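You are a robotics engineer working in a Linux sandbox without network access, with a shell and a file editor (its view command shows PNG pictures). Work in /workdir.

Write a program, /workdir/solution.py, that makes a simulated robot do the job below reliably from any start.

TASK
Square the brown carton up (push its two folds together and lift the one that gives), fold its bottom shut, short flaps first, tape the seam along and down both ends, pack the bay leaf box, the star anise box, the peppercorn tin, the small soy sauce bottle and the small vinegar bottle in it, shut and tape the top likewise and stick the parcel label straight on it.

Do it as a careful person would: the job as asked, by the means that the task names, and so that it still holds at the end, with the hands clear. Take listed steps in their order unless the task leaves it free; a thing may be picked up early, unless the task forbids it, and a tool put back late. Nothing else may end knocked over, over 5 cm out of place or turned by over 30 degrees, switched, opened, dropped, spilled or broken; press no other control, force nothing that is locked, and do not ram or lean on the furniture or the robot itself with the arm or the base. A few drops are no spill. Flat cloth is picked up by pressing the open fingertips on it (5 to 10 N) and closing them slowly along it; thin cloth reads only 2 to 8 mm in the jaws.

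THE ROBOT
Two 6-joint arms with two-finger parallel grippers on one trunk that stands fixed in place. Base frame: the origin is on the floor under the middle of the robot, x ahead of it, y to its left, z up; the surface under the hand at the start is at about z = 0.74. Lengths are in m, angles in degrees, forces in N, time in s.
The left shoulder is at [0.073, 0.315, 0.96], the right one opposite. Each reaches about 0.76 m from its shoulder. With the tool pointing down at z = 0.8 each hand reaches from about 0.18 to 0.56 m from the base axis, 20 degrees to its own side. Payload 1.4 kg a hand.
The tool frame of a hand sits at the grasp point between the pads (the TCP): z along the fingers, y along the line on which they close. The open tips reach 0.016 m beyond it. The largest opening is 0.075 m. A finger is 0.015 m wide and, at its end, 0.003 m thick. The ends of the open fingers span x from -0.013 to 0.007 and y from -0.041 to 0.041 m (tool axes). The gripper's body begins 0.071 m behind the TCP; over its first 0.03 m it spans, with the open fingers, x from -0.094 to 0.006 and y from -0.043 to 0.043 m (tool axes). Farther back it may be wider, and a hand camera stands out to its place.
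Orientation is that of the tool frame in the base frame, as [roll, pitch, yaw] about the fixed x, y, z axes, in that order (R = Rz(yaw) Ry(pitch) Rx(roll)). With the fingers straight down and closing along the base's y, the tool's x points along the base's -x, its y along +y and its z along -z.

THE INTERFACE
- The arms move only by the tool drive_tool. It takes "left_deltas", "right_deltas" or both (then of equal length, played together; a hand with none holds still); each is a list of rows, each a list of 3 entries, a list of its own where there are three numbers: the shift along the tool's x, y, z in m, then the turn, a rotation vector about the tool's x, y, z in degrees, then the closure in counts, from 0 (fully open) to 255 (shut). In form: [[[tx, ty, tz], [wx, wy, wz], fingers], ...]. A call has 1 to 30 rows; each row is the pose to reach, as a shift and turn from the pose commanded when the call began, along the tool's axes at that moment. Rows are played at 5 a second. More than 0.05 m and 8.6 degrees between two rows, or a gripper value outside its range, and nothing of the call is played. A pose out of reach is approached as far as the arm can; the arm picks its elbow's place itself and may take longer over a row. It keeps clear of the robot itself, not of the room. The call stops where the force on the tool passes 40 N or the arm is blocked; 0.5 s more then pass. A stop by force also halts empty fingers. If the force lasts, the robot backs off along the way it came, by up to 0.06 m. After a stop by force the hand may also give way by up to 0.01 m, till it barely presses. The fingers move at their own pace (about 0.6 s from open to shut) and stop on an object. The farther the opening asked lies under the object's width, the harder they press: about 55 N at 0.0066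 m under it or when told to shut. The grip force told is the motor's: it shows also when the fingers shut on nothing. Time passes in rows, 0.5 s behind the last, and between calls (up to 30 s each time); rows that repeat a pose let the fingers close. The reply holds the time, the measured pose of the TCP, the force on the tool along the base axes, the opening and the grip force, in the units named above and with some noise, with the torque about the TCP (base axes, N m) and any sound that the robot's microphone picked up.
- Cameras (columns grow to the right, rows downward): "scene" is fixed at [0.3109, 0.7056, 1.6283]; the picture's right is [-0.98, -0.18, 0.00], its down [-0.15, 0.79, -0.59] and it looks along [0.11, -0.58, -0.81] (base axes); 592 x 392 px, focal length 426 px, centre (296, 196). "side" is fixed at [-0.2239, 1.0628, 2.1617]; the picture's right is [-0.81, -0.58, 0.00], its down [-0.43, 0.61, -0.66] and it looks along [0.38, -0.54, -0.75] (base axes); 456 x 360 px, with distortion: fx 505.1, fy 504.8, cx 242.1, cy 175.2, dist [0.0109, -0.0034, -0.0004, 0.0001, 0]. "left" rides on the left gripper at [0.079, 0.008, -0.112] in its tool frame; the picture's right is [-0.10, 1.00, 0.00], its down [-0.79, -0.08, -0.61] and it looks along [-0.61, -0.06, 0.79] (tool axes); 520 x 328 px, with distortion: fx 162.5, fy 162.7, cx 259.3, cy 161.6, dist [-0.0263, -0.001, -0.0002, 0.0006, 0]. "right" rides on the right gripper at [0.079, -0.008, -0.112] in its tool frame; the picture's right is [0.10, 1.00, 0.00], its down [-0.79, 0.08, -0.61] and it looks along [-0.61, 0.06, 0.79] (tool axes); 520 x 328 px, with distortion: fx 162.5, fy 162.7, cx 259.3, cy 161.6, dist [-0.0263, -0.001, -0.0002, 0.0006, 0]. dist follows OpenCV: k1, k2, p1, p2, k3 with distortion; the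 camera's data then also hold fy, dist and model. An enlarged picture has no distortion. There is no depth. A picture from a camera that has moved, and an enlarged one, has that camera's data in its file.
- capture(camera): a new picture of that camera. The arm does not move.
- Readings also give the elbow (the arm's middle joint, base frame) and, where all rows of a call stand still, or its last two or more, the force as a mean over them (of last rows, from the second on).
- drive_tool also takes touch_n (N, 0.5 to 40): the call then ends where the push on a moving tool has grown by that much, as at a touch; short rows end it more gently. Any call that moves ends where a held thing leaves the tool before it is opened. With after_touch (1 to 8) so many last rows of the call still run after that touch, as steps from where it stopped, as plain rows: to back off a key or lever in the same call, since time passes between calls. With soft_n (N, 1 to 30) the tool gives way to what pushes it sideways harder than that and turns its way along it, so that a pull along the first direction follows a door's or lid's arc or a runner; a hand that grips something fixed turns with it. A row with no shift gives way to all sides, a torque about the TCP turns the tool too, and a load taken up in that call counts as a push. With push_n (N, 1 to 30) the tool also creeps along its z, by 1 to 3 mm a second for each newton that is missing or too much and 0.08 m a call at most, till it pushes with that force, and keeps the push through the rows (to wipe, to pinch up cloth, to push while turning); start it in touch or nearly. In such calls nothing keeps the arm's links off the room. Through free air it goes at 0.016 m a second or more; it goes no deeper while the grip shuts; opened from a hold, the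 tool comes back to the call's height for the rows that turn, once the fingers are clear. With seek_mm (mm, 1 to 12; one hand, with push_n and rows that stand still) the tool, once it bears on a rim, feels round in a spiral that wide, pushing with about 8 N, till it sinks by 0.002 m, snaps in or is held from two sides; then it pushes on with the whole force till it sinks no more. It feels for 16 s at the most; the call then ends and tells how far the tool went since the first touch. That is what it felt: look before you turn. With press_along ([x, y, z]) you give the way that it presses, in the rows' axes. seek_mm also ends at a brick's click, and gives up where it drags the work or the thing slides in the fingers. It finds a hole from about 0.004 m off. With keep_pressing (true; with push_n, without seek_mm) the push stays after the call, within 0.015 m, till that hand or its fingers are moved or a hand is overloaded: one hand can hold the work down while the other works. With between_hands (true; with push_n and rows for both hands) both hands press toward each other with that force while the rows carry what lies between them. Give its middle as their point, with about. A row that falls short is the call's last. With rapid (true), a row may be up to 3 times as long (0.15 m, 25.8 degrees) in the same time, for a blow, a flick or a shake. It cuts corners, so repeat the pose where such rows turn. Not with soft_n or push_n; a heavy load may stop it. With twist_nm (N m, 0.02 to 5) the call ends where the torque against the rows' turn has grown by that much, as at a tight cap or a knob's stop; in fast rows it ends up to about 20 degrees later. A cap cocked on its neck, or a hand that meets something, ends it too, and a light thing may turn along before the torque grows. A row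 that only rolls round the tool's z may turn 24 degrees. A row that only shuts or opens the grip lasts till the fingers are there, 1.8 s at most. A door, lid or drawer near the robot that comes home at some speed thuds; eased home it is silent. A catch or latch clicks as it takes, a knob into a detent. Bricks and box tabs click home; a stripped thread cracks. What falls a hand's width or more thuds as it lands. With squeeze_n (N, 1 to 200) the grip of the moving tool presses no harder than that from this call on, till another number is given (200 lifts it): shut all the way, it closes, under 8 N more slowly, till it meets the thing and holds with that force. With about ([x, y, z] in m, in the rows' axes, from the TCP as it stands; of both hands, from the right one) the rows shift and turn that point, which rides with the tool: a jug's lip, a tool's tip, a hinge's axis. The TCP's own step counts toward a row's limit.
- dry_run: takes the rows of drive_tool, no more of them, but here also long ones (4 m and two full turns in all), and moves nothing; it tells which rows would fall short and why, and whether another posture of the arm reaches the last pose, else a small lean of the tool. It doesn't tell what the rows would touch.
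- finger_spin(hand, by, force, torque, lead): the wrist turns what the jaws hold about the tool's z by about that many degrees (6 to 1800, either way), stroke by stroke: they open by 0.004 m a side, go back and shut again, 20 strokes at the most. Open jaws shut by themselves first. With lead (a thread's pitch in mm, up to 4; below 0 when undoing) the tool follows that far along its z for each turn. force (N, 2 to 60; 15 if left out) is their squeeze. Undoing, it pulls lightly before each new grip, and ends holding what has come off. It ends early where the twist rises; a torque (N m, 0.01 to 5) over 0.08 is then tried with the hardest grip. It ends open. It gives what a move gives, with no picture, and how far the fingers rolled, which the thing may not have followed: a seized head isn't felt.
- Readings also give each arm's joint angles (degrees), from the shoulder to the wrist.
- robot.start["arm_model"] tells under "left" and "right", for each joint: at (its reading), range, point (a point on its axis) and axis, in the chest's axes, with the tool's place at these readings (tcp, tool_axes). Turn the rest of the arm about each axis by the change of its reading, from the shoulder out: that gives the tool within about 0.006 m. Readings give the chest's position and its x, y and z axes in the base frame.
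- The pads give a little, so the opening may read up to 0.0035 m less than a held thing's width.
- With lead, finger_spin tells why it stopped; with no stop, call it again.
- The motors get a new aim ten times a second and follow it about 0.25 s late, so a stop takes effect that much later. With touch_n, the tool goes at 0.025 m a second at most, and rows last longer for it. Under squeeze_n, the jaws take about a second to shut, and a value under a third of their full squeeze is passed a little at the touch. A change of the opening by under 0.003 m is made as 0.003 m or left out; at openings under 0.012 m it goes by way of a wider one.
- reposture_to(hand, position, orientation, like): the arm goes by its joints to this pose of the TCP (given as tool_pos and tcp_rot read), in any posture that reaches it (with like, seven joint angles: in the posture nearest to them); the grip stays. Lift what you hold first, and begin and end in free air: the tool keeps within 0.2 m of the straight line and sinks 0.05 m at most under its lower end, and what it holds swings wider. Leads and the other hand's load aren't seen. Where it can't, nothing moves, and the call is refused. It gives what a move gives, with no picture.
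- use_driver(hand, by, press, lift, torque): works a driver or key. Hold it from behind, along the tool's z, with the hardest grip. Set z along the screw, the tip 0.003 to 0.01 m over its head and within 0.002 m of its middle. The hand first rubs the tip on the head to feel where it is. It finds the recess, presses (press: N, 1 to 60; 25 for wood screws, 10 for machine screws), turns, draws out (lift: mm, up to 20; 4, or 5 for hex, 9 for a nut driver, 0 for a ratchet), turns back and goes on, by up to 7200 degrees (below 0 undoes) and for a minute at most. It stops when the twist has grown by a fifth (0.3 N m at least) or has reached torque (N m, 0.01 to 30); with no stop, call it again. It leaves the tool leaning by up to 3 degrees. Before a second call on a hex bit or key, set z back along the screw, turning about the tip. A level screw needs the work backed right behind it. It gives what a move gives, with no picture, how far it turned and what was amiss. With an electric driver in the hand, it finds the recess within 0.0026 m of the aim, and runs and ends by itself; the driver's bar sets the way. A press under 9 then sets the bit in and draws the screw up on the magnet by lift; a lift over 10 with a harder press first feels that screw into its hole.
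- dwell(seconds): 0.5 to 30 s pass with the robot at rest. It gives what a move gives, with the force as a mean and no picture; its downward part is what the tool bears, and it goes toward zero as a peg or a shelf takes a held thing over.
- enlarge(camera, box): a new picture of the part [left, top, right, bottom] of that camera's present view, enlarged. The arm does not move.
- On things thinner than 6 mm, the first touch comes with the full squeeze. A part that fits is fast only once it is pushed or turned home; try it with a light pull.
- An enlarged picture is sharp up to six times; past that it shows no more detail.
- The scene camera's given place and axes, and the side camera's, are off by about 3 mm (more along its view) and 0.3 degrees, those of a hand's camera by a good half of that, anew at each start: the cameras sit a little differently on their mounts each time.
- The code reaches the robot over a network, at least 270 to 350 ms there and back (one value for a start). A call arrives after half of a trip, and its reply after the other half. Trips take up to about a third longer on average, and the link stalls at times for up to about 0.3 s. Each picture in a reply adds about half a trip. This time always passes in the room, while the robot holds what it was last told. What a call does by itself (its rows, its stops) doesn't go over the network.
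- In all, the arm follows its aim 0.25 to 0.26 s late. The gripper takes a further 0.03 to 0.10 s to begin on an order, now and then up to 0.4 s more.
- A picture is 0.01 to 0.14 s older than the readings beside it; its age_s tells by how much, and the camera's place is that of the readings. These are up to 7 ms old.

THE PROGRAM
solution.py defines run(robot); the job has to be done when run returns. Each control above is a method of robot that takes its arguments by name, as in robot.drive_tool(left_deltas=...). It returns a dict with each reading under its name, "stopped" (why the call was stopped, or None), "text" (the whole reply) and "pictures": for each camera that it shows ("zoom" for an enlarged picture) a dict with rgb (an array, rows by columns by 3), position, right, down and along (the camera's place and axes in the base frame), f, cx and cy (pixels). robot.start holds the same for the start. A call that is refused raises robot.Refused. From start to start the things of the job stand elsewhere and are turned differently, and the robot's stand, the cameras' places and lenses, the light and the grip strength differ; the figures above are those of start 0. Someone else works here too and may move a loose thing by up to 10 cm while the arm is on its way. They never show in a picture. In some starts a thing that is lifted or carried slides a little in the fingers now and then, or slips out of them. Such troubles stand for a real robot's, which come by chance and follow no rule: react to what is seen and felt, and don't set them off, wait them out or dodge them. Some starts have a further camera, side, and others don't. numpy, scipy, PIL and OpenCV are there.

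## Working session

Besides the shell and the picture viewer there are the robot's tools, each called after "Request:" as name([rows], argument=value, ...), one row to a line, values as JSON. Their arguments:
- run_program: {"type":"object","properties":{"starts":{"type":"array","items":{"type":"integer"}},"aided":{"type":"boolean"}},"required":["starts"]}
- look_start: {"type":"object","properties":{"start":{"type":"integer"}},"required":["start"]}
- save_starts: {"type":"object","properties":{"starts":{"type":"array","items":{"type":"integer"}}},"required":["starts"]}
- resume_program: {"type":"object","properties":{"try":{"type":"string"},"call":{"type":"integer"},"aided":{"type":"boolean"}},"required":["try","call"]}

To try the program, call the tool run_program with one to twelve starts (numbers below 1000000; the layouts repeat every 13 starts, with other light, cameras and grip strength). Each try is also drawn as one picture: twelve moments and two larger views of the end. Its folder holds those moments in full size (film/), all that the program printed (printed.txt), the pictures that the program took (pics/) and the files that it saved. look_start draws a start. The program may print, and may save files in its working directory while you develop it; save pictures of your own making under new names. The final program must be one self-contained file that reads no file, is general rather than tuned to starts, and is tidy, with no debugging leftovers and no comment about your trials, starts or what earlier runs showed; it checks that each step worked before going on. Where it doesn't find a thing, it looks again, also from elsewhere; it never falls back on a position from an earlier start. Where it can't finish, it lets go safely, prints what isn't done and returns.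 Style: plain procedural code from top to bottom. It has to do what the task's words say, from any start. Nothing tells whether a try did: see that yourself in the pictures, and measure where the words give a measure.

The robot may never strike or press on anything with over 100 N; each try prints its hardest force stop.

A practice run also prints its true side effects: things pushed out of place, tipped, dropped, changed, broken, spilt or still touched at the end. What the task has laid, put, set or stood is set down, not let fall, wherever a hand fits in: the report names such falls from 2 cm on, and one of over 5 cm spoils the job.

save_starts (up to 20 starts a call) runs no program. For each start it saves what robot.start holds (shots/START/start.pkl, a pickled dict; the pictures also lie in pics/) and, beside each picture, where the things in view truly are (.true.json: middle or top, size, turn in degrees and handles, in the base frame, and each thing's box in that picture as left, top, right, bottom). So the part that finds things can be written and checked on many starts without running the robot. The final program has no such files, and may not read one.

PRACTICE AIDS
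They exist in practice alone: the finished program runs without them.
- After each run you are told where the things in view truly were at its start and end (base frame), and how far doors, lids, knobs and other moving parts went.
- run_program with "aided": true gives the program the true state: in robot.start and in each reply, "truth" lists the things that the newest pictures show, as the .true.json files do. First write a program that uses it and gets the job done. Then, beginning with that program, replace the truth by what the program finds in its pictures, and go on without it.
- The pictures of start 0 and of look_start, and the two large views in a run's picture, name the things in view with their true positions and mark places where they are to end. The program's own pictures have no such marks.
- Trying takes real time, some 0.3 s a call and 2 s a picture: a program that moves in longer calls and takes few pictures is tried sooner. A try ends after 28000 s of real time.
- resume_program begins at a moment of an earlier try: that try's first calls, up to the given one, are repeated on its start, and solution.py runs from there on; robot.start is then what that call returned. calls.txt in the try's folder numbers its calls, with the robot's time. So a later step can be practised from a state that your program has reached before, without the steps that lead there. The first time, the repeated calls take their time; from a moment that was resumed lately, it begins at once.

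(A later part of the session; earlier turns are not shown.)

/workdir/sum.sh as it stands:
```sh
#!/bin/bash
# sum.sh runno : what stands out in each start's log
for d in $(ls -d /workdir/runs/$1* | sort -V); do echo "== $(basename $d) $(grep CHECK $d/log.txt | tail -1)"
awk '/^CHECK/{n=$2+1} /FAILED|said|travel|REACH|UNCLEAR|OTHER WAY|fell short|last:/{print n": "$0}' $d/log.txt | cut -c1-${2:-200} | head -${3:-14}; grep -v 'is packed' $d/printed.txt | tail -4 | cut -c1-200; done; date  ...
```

```bash
cd /workdir; sed -i 's/grep -v .is packed. \$d\/printed.txt | tail -4 | cut -c1-200/grep -v "is packed\\|Could not" $d\/printed.txt | tail -3 | cut -c1-60/; s/|last:\//\//' sum.sh; ./sum.sh 102 170 10
```

```text
== 102_start41 CHECK 4 fold its bottom flaps t=763.1 cpu=72 04:07 288MB
3: travel right room -0.56 4
5: FAILED the tape does not lie all along the seam ['Traceback (most recent call last):', ' step()', ' File "solution.py", line 1905, in tape_seam']
5: FAILED the gun is not to be seen [' lay_strip()', ' File "solution.py", line 1854, in lay_strip', ' ~~~~~~~~^^^^^^^^^^^^^^', ' if not look_again("gun", ["right"]):', '
Not done: tape its bottom; turn it over; pack the goods; fol
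== 102_start42 CHECK 4 fold its bottom flaps t=617.7 cpu=59 04:05 292MB
1: said 107.4 stopped in row 4 (right hand): the held thing left the tool; the commanded pose is now the measured one
1: FAILED the arm stopped in row 4 (right hand): the held thing left the tool; the commanded pose is now the measured one [' File "solution.py", line 1346, in park_gun', 
5: FAILED the tape gun could not be gripped [' step()', ' File "solution.py", line 1898, in tape_seam', ' ~~~~~~~~~^^', ' take_gun(working_grip)', ' File "solution.py", l
5: FAILED the tape gun could not be gripped [' step()', ' File "solution.py", line 1898, in tape_seam', ' ~~~~~~~~~^^', ' take_gun(working_grip)', ' File "solution.py", l
Not done: tape its bottom; turn it over; pack the goods; fol
== 102_start43 CHECK 6 turn it over t=1153.4 cpu=92 04:21 292MB
5: FAILED the tape does not lie all along the seam ['Traceback (most recent call last):', ' step()', ' File "solution.py", line 1905, in tape_seam']
6: REACH ["right hand out of reach, approached as far as the arm can: row 1 (row 1: the arm can't take that pose from this posture; short by 0.0 m and 3.0 degrees)"] [(ar
7: FAILED the peppercorn tin is not to be seen [' pack_good(name, *places[name])', ' File "solution.py", line 2181, in pack_good', ' ~~~~~~~~~^^^^^^^^^^^^^^^^^^^^^^^', ' 
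7: FAILED the peppercorn tin is not to be seen [' pack_good(name, *places[name])', ' File "solution.py", line 2181, in pack_good', ' ~~~~~~~~~^^^^^^^^^^^^^^^^^^^^^^^', ' 
Not done: pack the goods; fold its top flaps; tape its top; 
== 102_start44 CHECK 1 lay the tape gun ready t=125.2 cpu=34 03:50 294MB
2: carton [371 -94] moved [-2 -9] 3 sh=3 0.07/0.09/424 miss [-3 0] 0 UNCLEAR
2: carton [369 -95] moved [-3 -9] 3 sh=3 0.08/0.23/766 miss [-5 0] 1 UNCLEAR
2: carton [378 -206] moved [6 -120] 2 sh=14 0.06/0.02/1101 miss [3 -123] -2 UNCLEAR
2: FAILED the carton is not to be seen as it should stand ['Traceback (most recent call last):', ' step()', ' File "solution.py", line 1491, in square_up', ' ~~~~~~~~~~~^
2: travel right room 0.14 4
2: carton [365 -152] moved [-7 -67] 5 sh=-17 0.10/0.10/554 miss [-10 -70] 1 UNCLEAR
2: carton [360 -168] moved [-13 -82] 4 sh=-6 0.10/0.02/1017 miss [-15 -85] -0 UNCLEAR
2: carton [386 -170] moved [14 -85] 4 sh=-5 0.09/0.06/1361 miss [11 -88] -0 UNCLEAR
2: FAILED the carton is not to be seen as it should stand ['Traceback (most recent call last):', ' find_carton()', ' File "solution.py", line 1255, in find_carton']
Not done: square the carton up; stand the carton on its top 
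== 102_start45 CHECK 4 fold its bottom flaps t=565.2 cpu=57 04:03 293MB
5: FAILED the tape gun has lost the carton [' step()', ' File "solution.py", line 1898, in tape_seam', ' ~~~~~~~~~^^', ' wall = max(roll_to(wall, z, 40, -Y, 4.5)[0], rim 
5: said 698.0 heard: snap
5: FAILED the tape does not lie all along the seam ['Traceback (most recent call last):', ' step()', ' File "solution.py", line 1905, in tape_seam']
Not done: tape its bottom; turn it over; pack the goods; fol
== 102_start46 CHECK 13 put the tape gun back t=1883.3 cpu=134 04:42 287MB
5: FAILED the tape does not lie all along the seam ['Traceback (most recent call last):', ' step()', ' File "solution.py", line 1905, in tape_seam']
== 102_start47 CHECK 4 fold its bottom flaps t=569.9 cpu=59 04:03 288MB
5: FAILED the gun is not to be seen [' lay_strip()', ' File "solution.py", line 1854, in lay_strip', ' ~~~~~~~~^^^^^^^^^^^^^^', ' if not look_again("gun", ["right"]):', '
5: FAILED the gun is not to be seen [' lay_strip()', ' File "solution.py", line 1854, in lay_strip', ' ~~~~~~~~^^^^^^^^^^^^^^', ' if not look_again("gun", ["right"]):', '
Not done: tape its bottom; turn it over; pack the goods; fol
== 102_start48 CHECK 13 put the tape gun back t=1763.7 cpu=122 04:38 293MB
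04:43:23
```

```bash
cd /workdir
for s in 41 43 45 46 48; do echo "$s $(grep '^tape \[\|^roof' runs/102_start$s/log.txt | cut -c1-62 | sed 's/ c=.*//' | tr '\n' '|')"; done; grep "^roll \[" runs/102_start45/log.txt | sed -n 1,36p | cut -c6-70 | sed 's/heard: //' | paste - - | column -t -s$'\t'; ls runs/102_start4[135]/m*
```

```text
41 roof [-4 4 -1]|tape [9 9 9 9 9 9 9 8 8 8 8 5 4 4 4 9 5 -1 -1]|
43 roof [-1 0 5]|tape [9 9 9 9 9 9 9 9 8 9 9 1 1 0 0 8 8 7 8]|roof [-5 1 4]|tape [10 9 9 9 9 9 9 9 9 9 9 2 2 2 2 9 9 9 9]|
45 roof [0 -1 4]|roof [-7 7 2]|tape [9 9 9 9 9 9 9 8 9 8 9 1 1 1 1 9 8 7 8]|
46 roof [-3 4 3]|tape [0 0 9 9 9 8 9 9 9 9 8 3 2 3 3 8 7 7 8]|roof [-8 9 2]|tape [10 10 9 9 9 8 9 9 9 9 9 7 7 7 7 8 8 8 8]|roof [-2 5 2]|tape [9 9 9 9 9 9 9 9 8 8 9 6 6 7 6 9 9 9 9]|
48 roof [-4 3 2]|tape [9 9 9 8 8 8 8 8 8 8 8 4 3 3 3 9 8 8 8]|roof [-4 3 2]|tape [10 8 9 9 9 9 8 9 9 8 9 4 3 4 4 9 9 8 8]|
runs/102_start41/m0.jpg
runs/102_start41/m1.jpg
runs/102_start41/m2.jpg
runs/102_start43/m0.jpg
runs/102_start43/m1.jpg
runs/102_start43/m2.jpg
runs/102_start43/m3.jpg
runs/102_start45/m0.jpg
runs/102_start45/m1.jpg
runs/102_start45/m2.jpgbash: column: command not found
```

```bash
cd /workdir; df -h . | tail -1; ls; wc -l new/*.py; ls runs | tail -20
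```

```text
/dev/vda        252G  5.7G   76G   8% /
__pycache__
dev
exp
last.sh
mk.py
new
old
pics
runs
shots
solution.py
src
start0
sum.sh
tmp
x
   121 new/a_base.py
   179 new/b_arm.py
   225 new/c_move.py
   220 new/d_see.py
   229 new/e_things.py
    64 new/f_shapes.py
   113 new/g_room.py
   124 new/g_sight.py
    86 new/h_gun.py
   217 new/i_open.py
   191 new/j_flaps.py
   138 new/k_tape.py
   144 new/l_turn.py
   165 new/m_pack.py
   154 new/n_label.py
    76 new/z_run.py
  2446 total
095_start0
096_start1
097_start1
098_start41
098_start42
098_start43
098_start44
098_start45
098_start46
099_start0
100_start0
101_start0
102_start41
102_start42
102_start43
102_start44
102_start45
102_start46
102_start47
102_start48
```

```bash
cd /workdir; cat new/a_base.py new/b_arm.py new/c_move.py
```

```text
"""Squares up a carton, tapes its bottom, packs five goods in it, tapes its top and labels it."""
import contextlib
import itertools
import math
import re

import cv2
import numpy as np
from scipy.spatial.transform import Rotation as Rot

HANDS = ("left", "right")
SIDE = {"left": 1, "right": -1}
OTHER = {"left": "right", "right": "left"}
X, Y, UP = np.eye(3)
NONE = np.zeros(3)
TABLE = 0.74
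S = {}


class Trouble(Exception):
    """A step that did not work."""


class FellShort(Trouble):
    """A move that the robot did not take to its end."""


# ---------------------------------------------------------------- poses

def unit(v):
    v = np.asarray(v, float)
    return v / np.linalg.norm(v, axis=-1, keepdims=True)


def sin(degrees):
    return np.sin(np.radians(degrees))


def cos(degrees):
    return np.cos(np.radians(degrees))


def wrap(degrees, period=360):
    return (degrees + period / 2) % period - period / 2


def rot(axis, degrees):
    """The turn about a unit axis, for one angle or for many."""
    K = np.array([[0, -axis[2], axis[1]], [axis[2], 0, -axis[0]], [-axis[1], axis[0], 0]])
    a = np.radians(degrees)[..., None, None]
    return np.eye(3) + np.sin(a) * K + (1 - np.cos(a)) * (K @ K)


def pose(p=NONE, R=np.eye(3)):
    p = np.asarray(p, float)
    T = np.zeros(np.broadcast_shapes(p.shape[:-1], R.shape[:-2]) + (4, 4))
    T[..., :3, :3], T[..., :3, 3], T[..., 3, 3] = R, p, 1
    return T


def inv(T):
    return pose(-T[:3, :3].T @ T[:3, 3], T[:3, :3].T)


def apply(T, p):
    return np.asarray(p, float) @ T[:3, :3].T + T[:3, 3]


def moved(T, shift):
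    return pose(T[..., :3, 3] + shift, T[..., :3, :3])


def backed(T, distance):
    return T @ pose([0, 0, -distance])


def rotvec(R):
    return np.degrees(Rot.from_matrix(R).as_rotvec())


def nudge(six):
    """The pose of a small shift (m) and turn (radians)."""
    return pose(six[:3], Rot.from_rotvec(six[3:]).as_matrix())


def aim(along, closing):
    """Tool axes for fingers that point along one direction and close along another."""
    z = unit(along)
    y = unit(np.asarray(closing, float) - z * np.dot(closing, z))
    return np.column_stack([np.cross(y, z), y, z])


def leaning(heading, tilt, roll=0.0):
    """Tool axes for fingers that lean from straight down toward a heading; with no roll they close across it."""
    return rot(UP, heading) @ rot(Y, -tilt) @ np.diag([-1.0, 1, -1]) @ rot(UP, roll)


def placed(x, y, z, yaw):
    return pose([x, y, z], rot(UP, yaw))


def yaw_of(T):
    return math.degrees(math.atan2(T[1, 0], T[0, 0]))


def blend(A, B, s):
    w = Rot.from_matrix(A[:3, :3].T @ B[:3, :3]).as_rotvec()
    return pose(A[:3, 3] + s * (B[:3, 3] - A[:3, 3]), A[:3, :3] @ Rot.from_rotvec(w * s).as_matrix())


def apart(A, B):
    """The distance and the angle between two poses."""
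    return np.linalg.norm(B[:3, 3] - A[:3, 3]), np.linalg.norm(rotvec(A[:3, :3].T @ B[:3, :3]))


def line(A, B, step=0.03, turn=7.0):
    distance, angle = apart(A, B)
    n = max(1, math.ceil(distance / step), math.ceil(angle / turn))
    return [blend(A, B, (i + 1) / n) for i in range(n)]


# ---------------------------------------------------------------- the arms and the room they need

JOINTS = [0, 1, 3, 4, 5, 6]
STIFFNESS = np.array([80.0, 80, 80, 10, 10, 10])
TIP = np.array([-0.003, 0.0, 0.016])
WRIST = np.array([-0.044, 0.0, -0.1663])
UPPER, FORE, KNEE, NECK = 0.264, 0.245, 0.06, 0.0741
READ, ARM = {}, {}


def load_arms(start):
    """READ holds the arms as their motors tell them, ARM as they truly are once they have been measured."""
    chest = pose(start["chest position"], np.array(start["chest axes"], float).T)
    for hand in HANDS:
        model = start["arm_model"][hand]
        low, high = np.array(model["range"], float)[JOINTS].T
        READ[hand] = dict(
            side=SIDE[hand], at=np.array(model["at"], float)[JOINTS], low=low, high=high, off=np.zeros(6), seat=pose(),
            point=apply(chest, np.array(model["point"])[JOINTS]), axis=unit(np.array(model["axis"])[JOINTS]) @ chest[:3, :3].T,
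            tool=chest @ pose(model["tcp"], Rot.from_matrix(np.array(model["tool_axes"], float).T).as_matrix()))
        ARM[hand] = dict(READ[hand], mount=pose())


def forward(arm, q):
    """Tool poses, joint points and joint axes for one set of joint angles or for many."""
    turns = np.asarray(q, float) + arm["off"] - arm["at"]
    T, points, axes = arm["seat"] + np.zeros(turns.shape[:-1] + (4, 4)), [], []
    for j, (point, axis) in enumerate(zip(arm["point"], arm["axis"])):
        points.append(T[..., :3, :3] @ point + T[..., :3, 3])
        axes.append(T[..., :3, :3] @ axis)
        R = rot(axis, turns[..., j])
        T = T @ pose(point - R @ point, R)
    return T @ arm["tool"], np.stack(points, -2), np.stack(axes, -2)


def postures(arm, T):
    """Joint angles, their distance from the joints' ends and balls that fill the links, for many tool poses."""
    T = inv(arm["seat"]) @ T
    R, foot = T[:, :3, :3], np.r_[arm["point"][0, :2], arm["point"][1, 2]]
    wrist = T[:, :3, 3] + R @ WRIST
    h = np.arctan2(wrist[:, 1] - foot[1], wrist[:, 0] - foot[0])
    out, across = np.column_stack([np.cos(h), np.sin(h), 0 * h]), np.column_stack([-np.sin(h), np.cos(h), 0 * h])
    yaw = np.arcsin(np.clip((R[:, :, 2] * across).sum(1), -1, 1))
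    pitch = np.arctan2(-R[:, 2, 2], (R[:, :, 2] * out).sum(1))

    def slope(angle):
        return out * np.sin(angle)[:, None] + UP * np.cos(angle)[:, None]

    top, shoulder = slope(pitch), foot + 0.02 * out
    roll = np.arctan2((R[:, :, 1] * top).sum(1), -(R[:, :, 0] * top).sum(1))
    joint4 = wrist - NECK * slope(pitch + math.pi / 2)
    r, z, fore = ((joint4 - shoulder) * out).sum(1), joint4[:, 2] - foot[2], math.hypot(FORE, KNEE)
    bend = np.arccos(np.clip((r ** 2 + z ** 2 - UPPER ** 2 - fore ** 2) / (2 * UPPER * fore), -1, 1))
    lean = np.arctan2(r, z) - np.arctan2(fore * np.sin(bend), UPPER + fore * np.cos(bend))
    third, side = bend + math.atan2(KNEE, FORE), arm["side"]
    q = np.degrees(np.column_stack([-side * h, lean, third, pitch - lean - third + math.pi / 2, math.pi / 2 + side * yaw, -side * roll])) - arm["off"]
    room = np.minimum(np.minimum(q - arm["low"], arm["high"] - q).min(1), q[:, 2] - 30)
    elbow = shoulder + UPPER * slope(lean)
    knee = elbow + KNEE * slope(lean + third - math.pi / 2)
    links = [wrist + 0.045 * top, wrist + 0.065 * top, joint4 + 0.012 * across, joint4 - 0.012 * across, (joint4 + wrist) / 2 + 0.02 * top, elbow]
    links += [joint4 + s * (knee - joint4) for s in np.linspace(0.15, 1, 6)] + [elbow + s * (shoulder - elbow) for s in (0.22, 0.44)]
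    return q, room, apply(arm["seat"], np.stack(links, 1))


LINK_RADII = np.array([0.036, 0.036, 0.04, 0.04, 0.033, 0.055] + [0.037] * 6 + [0.048] * 2)
LINK_BERTHS = LINK_RADII + np.array([0.005] * 5 + [0.03] + [0.005] * 4 + [0.01, 0.025, 0.015, 0.005])  # what the robot keeps between its arms


def inverse(arm, T):
    return postures(arm, T[None])[0][0]


def beads(a, b, radius, end_radius=None, n=None):
    """A row of balls (x, y, z, radius) from one point to another."""
    n = n or max(2, math.ceil(np.linalg.norm(np.subtract(b, a)) / max(radius, 0.012)) + 1)
    return np.column_stack([np.linspace(a, b, n), np.linspace(radius, end_radius or radius, n)])


def hand_balls(opening):
    """Balls that fill the gripper and its camera, in the tool frame."""
    parts = []
    for side in (-1, 1):
        y = side * opening / 2
        parts.append(beads([0.003, y + side * 0.002, 0.014], [-0.005, y + side * 0.013, -0.062], 0.002, 0.012, 7))
        parts.append(beads([-0.009, y + side * 0.002, 0.014], [-0.076, y + side * 0.013, -0.062], 0.002, 0.012, 8))
        parts.append(beads([-0.016, y + side * 0.007, -0.02], [-0.04, y + side * 0.013, -0.062], 0.007, 0.012, 3))
    parts += [beads([x, -0.031, -0.086], [x, 0.031, -0.086], 0.016, n=4) for x in (-0.008, -0.044, -0.080)]
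    parts += [beads([-0.044, 0, -0.115], [-0.044, 0, -0.17], 0.033), beads([0.0, 0, -0.125], [0.06, 0, -0.12], 0.008, n=5), [[0.085, 0, -0.119, 0.021]]]
    return np.vstack(parts)


def carried(T, balls):
    return np.column_stack([apply(T, balls[:, :3]), balls[:, 3:]])


def outline(hand, T):
    """A few big balls round a hand and its arm, for the other hand to keep off."""
    own = np.array([[-0.006, 0, -0.002, 0.018], [-0.02, 0, -0.035, 0.032], [-0.044, 0, -0.08, 0.06], [-0.044, 0, -0.14, 0.038],
                    [0.03, 0, -0.122, 0.02], [0.085, 0, -0.119, 0.022]])
    links = postures(ARM[hand], T[None])[2][0]
    return np.vstack([carried(T, own), np.column_stack([links, LINK_BERTHS]), beads(ARM[hand]["point"][0], (links[-1] + ARM[hand]["point"][0]) / 2, 0.052, n=2)])


def block(T, low, high):
    """A box between two corners in frame T, as the inverse of its middle's pose and its half sizes."""
    low, high = np.asarray(low, float), np.asarray(high, float)
    return inv(T @ pose((low + high) / 2)).astype(np.float32), (np.abs(high - low) / 2).astype(np.float32)


TRUNK = [block(pose(), [-0.15, -0.45, 0.8], [0.163, 0.45, 0.915]), block(pose(), [-0.12, -0.05, 0.9], [-0.012, 0.05, 1.8])]


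def gaps(points, blocks):
    """Distances from points to the nearest block, below zero inside it."""
    flat = points.reshape(-1, 3).T.astype(np.float32)
    least = np.ones(flat.shape[1], np.float32)
    for back, half in blocks:
        d = np.abs(back[:3, :3] @ flat + back[:3, 3:]) - half[:, None]
        least = np.minimum(least, np.sqrt((np.maximum(d, 0) ** 2).sum(0)) + np.minimum(d.max(0), 0))
    return least.reshape(points.shape[:-1])


def ease(hand, T, blocks, balls=(), opening=0.0, load=None, spare=0.02, touch=0.022):
    """How freely an arm takes each of many tool poses: 1 with room to spare, 0 at a joint's end or a touch.

    The fingertips may come as near as they like, by the measure of touch; load holds balls for what is in the hand."""
    q, room, links = postures(ARM[hand], T)
    score = np.minimum(np.minimum(room / 14, 0.55 + room / 90), 1)
    fit = np.flatnonzero(score > -0.5)
    own = hand_balls(opening)
    radii = own[:, 3] - np.clip(touch - 0.25 * np.hypot(own[:, 0] - TIP[0], own[:, 2] - TIP[2]), 0, 1)
    if load is not None:
        own, radii = np.vstack([own, load]), np.r_[radii, load[:, 3]]
    middles = np.concatenate([T[fit, None, :3, 3] + own[:, :3] @ T[fit, :3, :3].transpose(0, 2, 1), links[fit]], 1)
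    clear = (gaps(middles, list(blocks) + TRUNK) - np.r_[radii, LINK_RADII]).min(1)
    for ball in balls:
        clear = np.minimum(clear, (np.linalg.norm(middles - ball[:3], axis=2) - np.r_[own[:, 3] + 0.005, LINK_BERTHS]).min(1) - ball[3])
    score[fit] = np.minimum(score[fit], clear / spare)
    return score


def passage(hand, A, B, blocks, balls, opening, load):
    """Tool poses from A to B along a curve of joint angles that keeps clear of everything, and the least room on the way."""
    arm = ARM[hand]
    qa, qb = inverse(arm, A), inverse(arm, B)

    def curves(bends, n):
        s = np.linspace(0, 1, n)[None, :, None]
        return qa + s * (qb - qa) + sum(np.sin((k + 1) * math.pi * s) * bends[:, None, k] for k in range(3))

    def judge(bends, n):
        q = curves(bends, n)
        T = forward(arm, q)[0]
        score = ease(hand, T.reshape(-1, 4, 4), blocks, balls, opening, load, 0.04, 0.0).reshape(len(bends), n)
        P = T[..., :3, 3]
        want = np.minimum(1, np.minimum(*[np.maximum(score[:, [i]], 0) + np.linalg.norm(P - P[:, [i]], axis=2) / 0.07 for i in (0, -1)]))
        lack = np.maximum(want - score, 0)
        steps = np.linalg.norm(np.diff(P, axis=1), axis=2) + np.linalg.norm(np.diff(q, axis=1), axis=2) / 500
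        return 72 * (lack ** 2).mean(1) + 3 * lack.max(1) + n * (steps ** 2).sum(1), lack.max(1), score[:, 1:-1].min(1)

    dice, best = np.random.default_rng(0), np.zeros((3, 6))
    cost, lack, room = (v[0] for v in judge(best[None], 96))
    for turn in range(24):
        if lack < min(0.05 * (turn + 1), 0.45):
            break
        spread = np.outer([1, 0.4, 0.15], [14, 18, 22, 25, 20, 20]) * 0.75 ** (turn % 8)
        bends = best + spread * dice.normal(size=(48, 3, 6)) * dice.uniform(0.2, 1.3, (48, 1, 1))
        bends = bends[np.argsort(judge(bends, 24)[0])[:4]]
        costs, lacks, rooms = judge(bends, 96)
        k = costs.argmin()
        if costs[k] < cost:
            best, cost, lack, room = bends[k], costs[k], lacks[k], rooms[k]
    T = forward(arm, curves(best[None], 200)[0])[0]
    turns = Rot.from_matrix(T[1:, :3, :3] @ T[:-1, :3, :3].transpose(0, 2, 1)).magnitude()
    way = np.r_[0, np.cumsum(np.maximum(np.linalg.norm(np.diff(T[:, :3, 3], axis=0), axis=1) / 0.035, turns / 0.125))]
    s = np.linspace(0, 1, math.ceil(way[-1]) + 3)[1:-1]
    return list(T[np.searchsorted(way, way[-1] * (s - 0.06 * np.sin(2 * math.pi * s)))]) + [B], room


# ---------------------------------------------------------------- moving

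WIDE = 0.075
MOST_LAG = (0.1, 18.0)  # a tool that stays farther behind its command counts as blocked


def begin(robot):
    load_arms(robot.start)
    S.update(robot=robot, reply=robot.start, things={}, opening=dict.fromkeys(HANDS, WIDE), trim=dict.fromkeys(HANDS, NONE))
    S.update(held=dict.fromkeys(HANDS), load=dict.fromkeys(HANDS), adrift={}, dropped=set(), other_ways=[])
    S.update(sent={hand: read_pose(hand) for hand in HANDS}, told={hand: read_pose(hand) for hand in HANDS})


def read_pose(hand):
    reply = S["reply"]
    return pose(reply[hand + "_tool_pos"], Rot.from_euler("xyz", reply[hand + "_tcp_rot"], degrees=True).as_matrix())


def truly(hand, T):
    return forward(ARM[hand], inverse(READ[hand], T))[0]


def as_read(hand, T):
    """The pose to ask for so that the tool, with the weight it bears, truly comes to T; kept within the joints' ends."""
    arm, held = READ[hand], S["held"][hand]
    if held and held["name"] == "gun":
        T = pushing(hand, T, GUN_WEIGHT * UP, np.cross(T[:3, :3] @ apply(inv(held["grip"]), GUN_MIDDLE), GUN_WEIGHT * UP))
    q = inverse(ARM[hand], T)
    return forward(arm, np.clip(q, np.maximum(arm["low"] + 1.5, [-999, -999, 19, -999, -999, -999]), arm["high"] - 1.5))[0]


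def here(hand):
    return truly(hand, read_pose(hand))


def told(hand):
    return S["told"][hand]


def tip_of(hand):
    return apply(here(hand), TIP)


def width(hand):
    return S["reply"][hand + "_grip_width"]


def tip_at(place, R, point=TIP):
    return pose(place - R @ point, R)


def hold(hand, name, grip, balls):
    """Notes that a hand has taken a thing from its place; the grip and the balls that fill the thing are in its own frame."""
    S["held"][hand], S["load"][hand] = dict(name=name, grip=grip, place=S["things"].pop(name), width=width(hand)), carried(inv(grip), balls)


def empty(hand):
    S["held"][hand] = S["load"][hand] = None


def start_afresh(hands):
    for hand in hands:
        S["sent"][hand], S["told"][hand], S["adrift"][hand] = read_pose(hand), here(hand), 0


def anchor(hand):
    """After a stop or a row that fell short the robot's command is not quite the one noted here; a move by the joints makes them one."""
    T = S["sent"][hand]
    del S["adrift"][hand]
    with contextlib.suppress(S["robot"].Refused):
        S["reply"] = S["robot"].reposture_to(hand=hand, position=T[:3, 3].tolist(), orientation=Rot.from_matrix(T[:3, :3]).as_euler("xyz", degrees=True).tolist(),
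                                             like=list(S["reply"][hand + "_joint angles"]))


def note_shortfalls(paths):
    """Adds up by how much the hands' commands have stayed behind the ends of these paths; returns the hands for which that is too much."""
    for hand, rows, by in re.findall(r"(left|right) hand out of reach.*?: row ([\d, ]+).*short by ([\d.]+) m", S["reply"]["text"]):
        rows = [int(row) for row in re.findall(r"\d+", rows)]
        if hand in paths and rows[-1] >= len(paths[hand]):
            S["adrift"][hand] = S["adrift"].get(hand, 0) + float(by) + apart(paths[hand][min(rows[0], len(paths[hand])) - 1], paths[hand][-1])[0]
    return [hand for hand in paths if S["adrift"].get(hand, 0) > 0.02]


def play(paths, **options):
    """Plays lists of tool poses, one list for each hand that moves; a stop on the way is trouble."""
    fine = {hand: [S["sent"][hand]] for hand in paths}
    for i in range(max(len(path) for path in paths.values())):
        legs = {hand: (fine[hand][-1], as_read(hand, path[min(i, len(path) - 1)])) for hand, path in paths.items()}
        n = max(len(line(A, B, 0.045, 8.0)) for A, B in legs.values())
        for hand, (A, B) in legs.items():
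            fine[hand] += [blend(A, B, (k + 1) / n) for k in range(n)]
    for first in range(1, len(fine[hand]), 30):
        rows = {}
        for hand, path in fine.items():
            closure = round(255 * (1 - S["opening"][hand] / WIDE))
            deltas = [inv(path[first - 1]) @ T for T in path[first:first + 30]]
            rows[hand + "_deltas"] = [[D[:3, 3].tolist(), rotvec(D[:3, :3]).tolist(), closure] for D in deltas]
            S["sent"][hand] = path[first:first + 30][-1]
        S["reply"] = S["robot"].drive_tool(**rows, **options)
        after_call(paths)  #dbg
        if S["reply"]["stopped"]:
            start_afresh(HANDS)
            raise Trouble(f"the arm {S['reply']['stopped']}")
        short = note_shortfalls({hand: path[first:first + 30] for hand, path in fine.items()})
        if short:
            S["told"].update({hand: truly(hand, S["sent"][hand]) for hand in paths})
            start_afresh(short)
            raise FellShort("a pose was out of reach")
    S["told"].update({hand: path[-1] for hand, path in paths.items()})


def route(hand, goals, step=0.03, turn=7.0):
    return [T for A, B in zip([told(hand)] + list(goals), goals) for T in line(A, B, step, turn)]


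def go(hand, *goals, step=0.03, turn=7.0):
    play({hand: route(hand, goals, step, turn)})


def together(goals, step=0.025, turn=7.0):
    play({hand: route(hand, way, step, turn) for hand, way in goals.items()})


def settle(hand, T, tries=2):
    """Makes up for the joints' friction until the tool rests at T."""
    for _ in range(tries):
        now, C = here(hand), told(hand)
        if np.linalg.norm(apply(T, TIP) - apply(now, TIP)) < 0.002:
            break
        go(hand, moved(C, apply(T, TIP) - apply(now, TIP)))


def jaws(hand, opening, **options):
    S["opening"][hand] = opening
    play({hand: [told(hand)] * 2}, **options)


def wait(seconds):
    S["reply"] = S["robot"].dwell(seconds=seconds)


def other_arm(hand):
    """Balls round the other arm and what it holds."""
    other = OTHER[hand]
    balls = outline(other, here(other))
    return balls if S["load"][other] is None else np.vstack([balls, carried(here(other), S["load"][other])])


def way_out(hand, T, blocks):
    """Of some straight ways that lead a hand from T out of the work, the one with the most room."""
    ways = [line(T, moved(backed(T, back), up * UP + aside), 0.012) for back, up in ((0.07, 0), (0.05, 0.05), (0, 0.09))
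            for aside in (NONE, 0.03 * X, -0.03 * X, 0.03 * Y, -0.03 * Y)]
    scores = [ease(hand, np.array(way), blocks, other_arm(hand), width(hand), S["load"][hand], 0.04, 0.0) for way in ways]
    return ways[np.argmax([score.mean() + score.min() for score in scores])]


def way_to(hand, T, blocks, opening=None):
    """A clear path for a hand; where the work is too near for one curve, it begins or ends with a straight stretch."""
    opening = S["opening"][hand] if opening is None else opening
    if hand in S["adrift"]:
        anchor(hand)
    ways = []
    for leave, arrive in ((0, 0), (1, 0), (0, 1), (1, 1)):
        head = [told(hand)] + (way_out(hand, told(hand), blocks)[1::2] if leave else [])
        tail = (way_out(hand, T, blocks)[1::2][::-1] if arrive else []) + [T]
        path, room = passage(hand, head[-1], tail[0], blocks, other_arm(hand), max(opening, width(hand)), S["load"][hand])
        for way in (head[1:], tail[:-1]):
            room = min([room, *ease(hand, np.array(way), blocks, other_arm(hand), width(hand), S["load"][hand], 0.04, 0.0)]) if way else room
        ways.append((room, head[1:] + path + tail[1:]))
        if room > 0.25:
            break
    room, path = max(ways, key=lambda way: way[0])
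    if room < 0.2: log("  travel", hand, "room", round(room, 2), len(ways))  #dbg
    S["opening"][hand], S["trim"][hand] = opening, NONE
    return path


def travel(hand, T, blocks, opening=None):
    """Takes a hand to T along a clear path; where the robot cuts that short, it plans anew from there."""
    for tries_left in (2, 1, 0):
        try:
            return play({hand: way_to(hand, T, blocks, opening)})
        except FellShort:
            log("  fell short", hand, mm(apart(here(hand), T)[0]))  #dbg
            if not tries_left:
                raise


def pushing(hand, T, force=NONE, moment=NONE):
    """The pose to ask for so that the soft joints hold the tool at T while it gives this force and moment."""
    q = inverse(ARM[hand], T)
    _, points, axes = forward(ARM[hand], q)
    torque = np.cross(axes, T[:3, 3] - points) @ force + axes @ moment
    return forward(ARM[hand], q + np.degrees(torque / STIFFNESS))[0]


def effort(T, force=NONE, moment=NONE, free=NONE, point=TIP):
    """What a hand is to do: be at T and push; along free, the work decides where its point comes to rest."""
    return T, force, moment, free, point


def servo(efforts, step=0.008):
    """One step of pushing, for one hand or both; learns from where they come to rest and returns by how much they miss."""
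    goals, misses = {}, {}
    for hand, (T, force, moment, _, _) in efforts.items():
        goal = moved(pushing(hand, T, force, moment), S["trim"][hand])
        near = blend(T, here(hand), min(1, 0.015 / (apart(T, here(hand))[0] + 1e-6)))
        goals[hand] = [blend(near, goal, 1 / max(1, *np.divide(apart(near, goal), MOST_LAG)))]
    together(goals, step, 5.0)
    for hand, (T, _, _, free, point) in efforts.items():
        misses[hand] = miss = apply(here(hand), point) - apply(T, point)
        S["trim"][hand] = np.clip(S["trim"][hand] - 0.7 * (miss - free * (miss @ free)), -0.035, 0.035)
    return misses


def rest_pose(hand):
    return pose([0.27, SIDE[hand] * 0.33, 1.0], leaning(0, 22))


def rest(*hands):
    for hand in hands:
        if apart(told(hand), rest_pose(hand))[0] > 0.01:
            travel(hand, rest_pose(hand), room())
```

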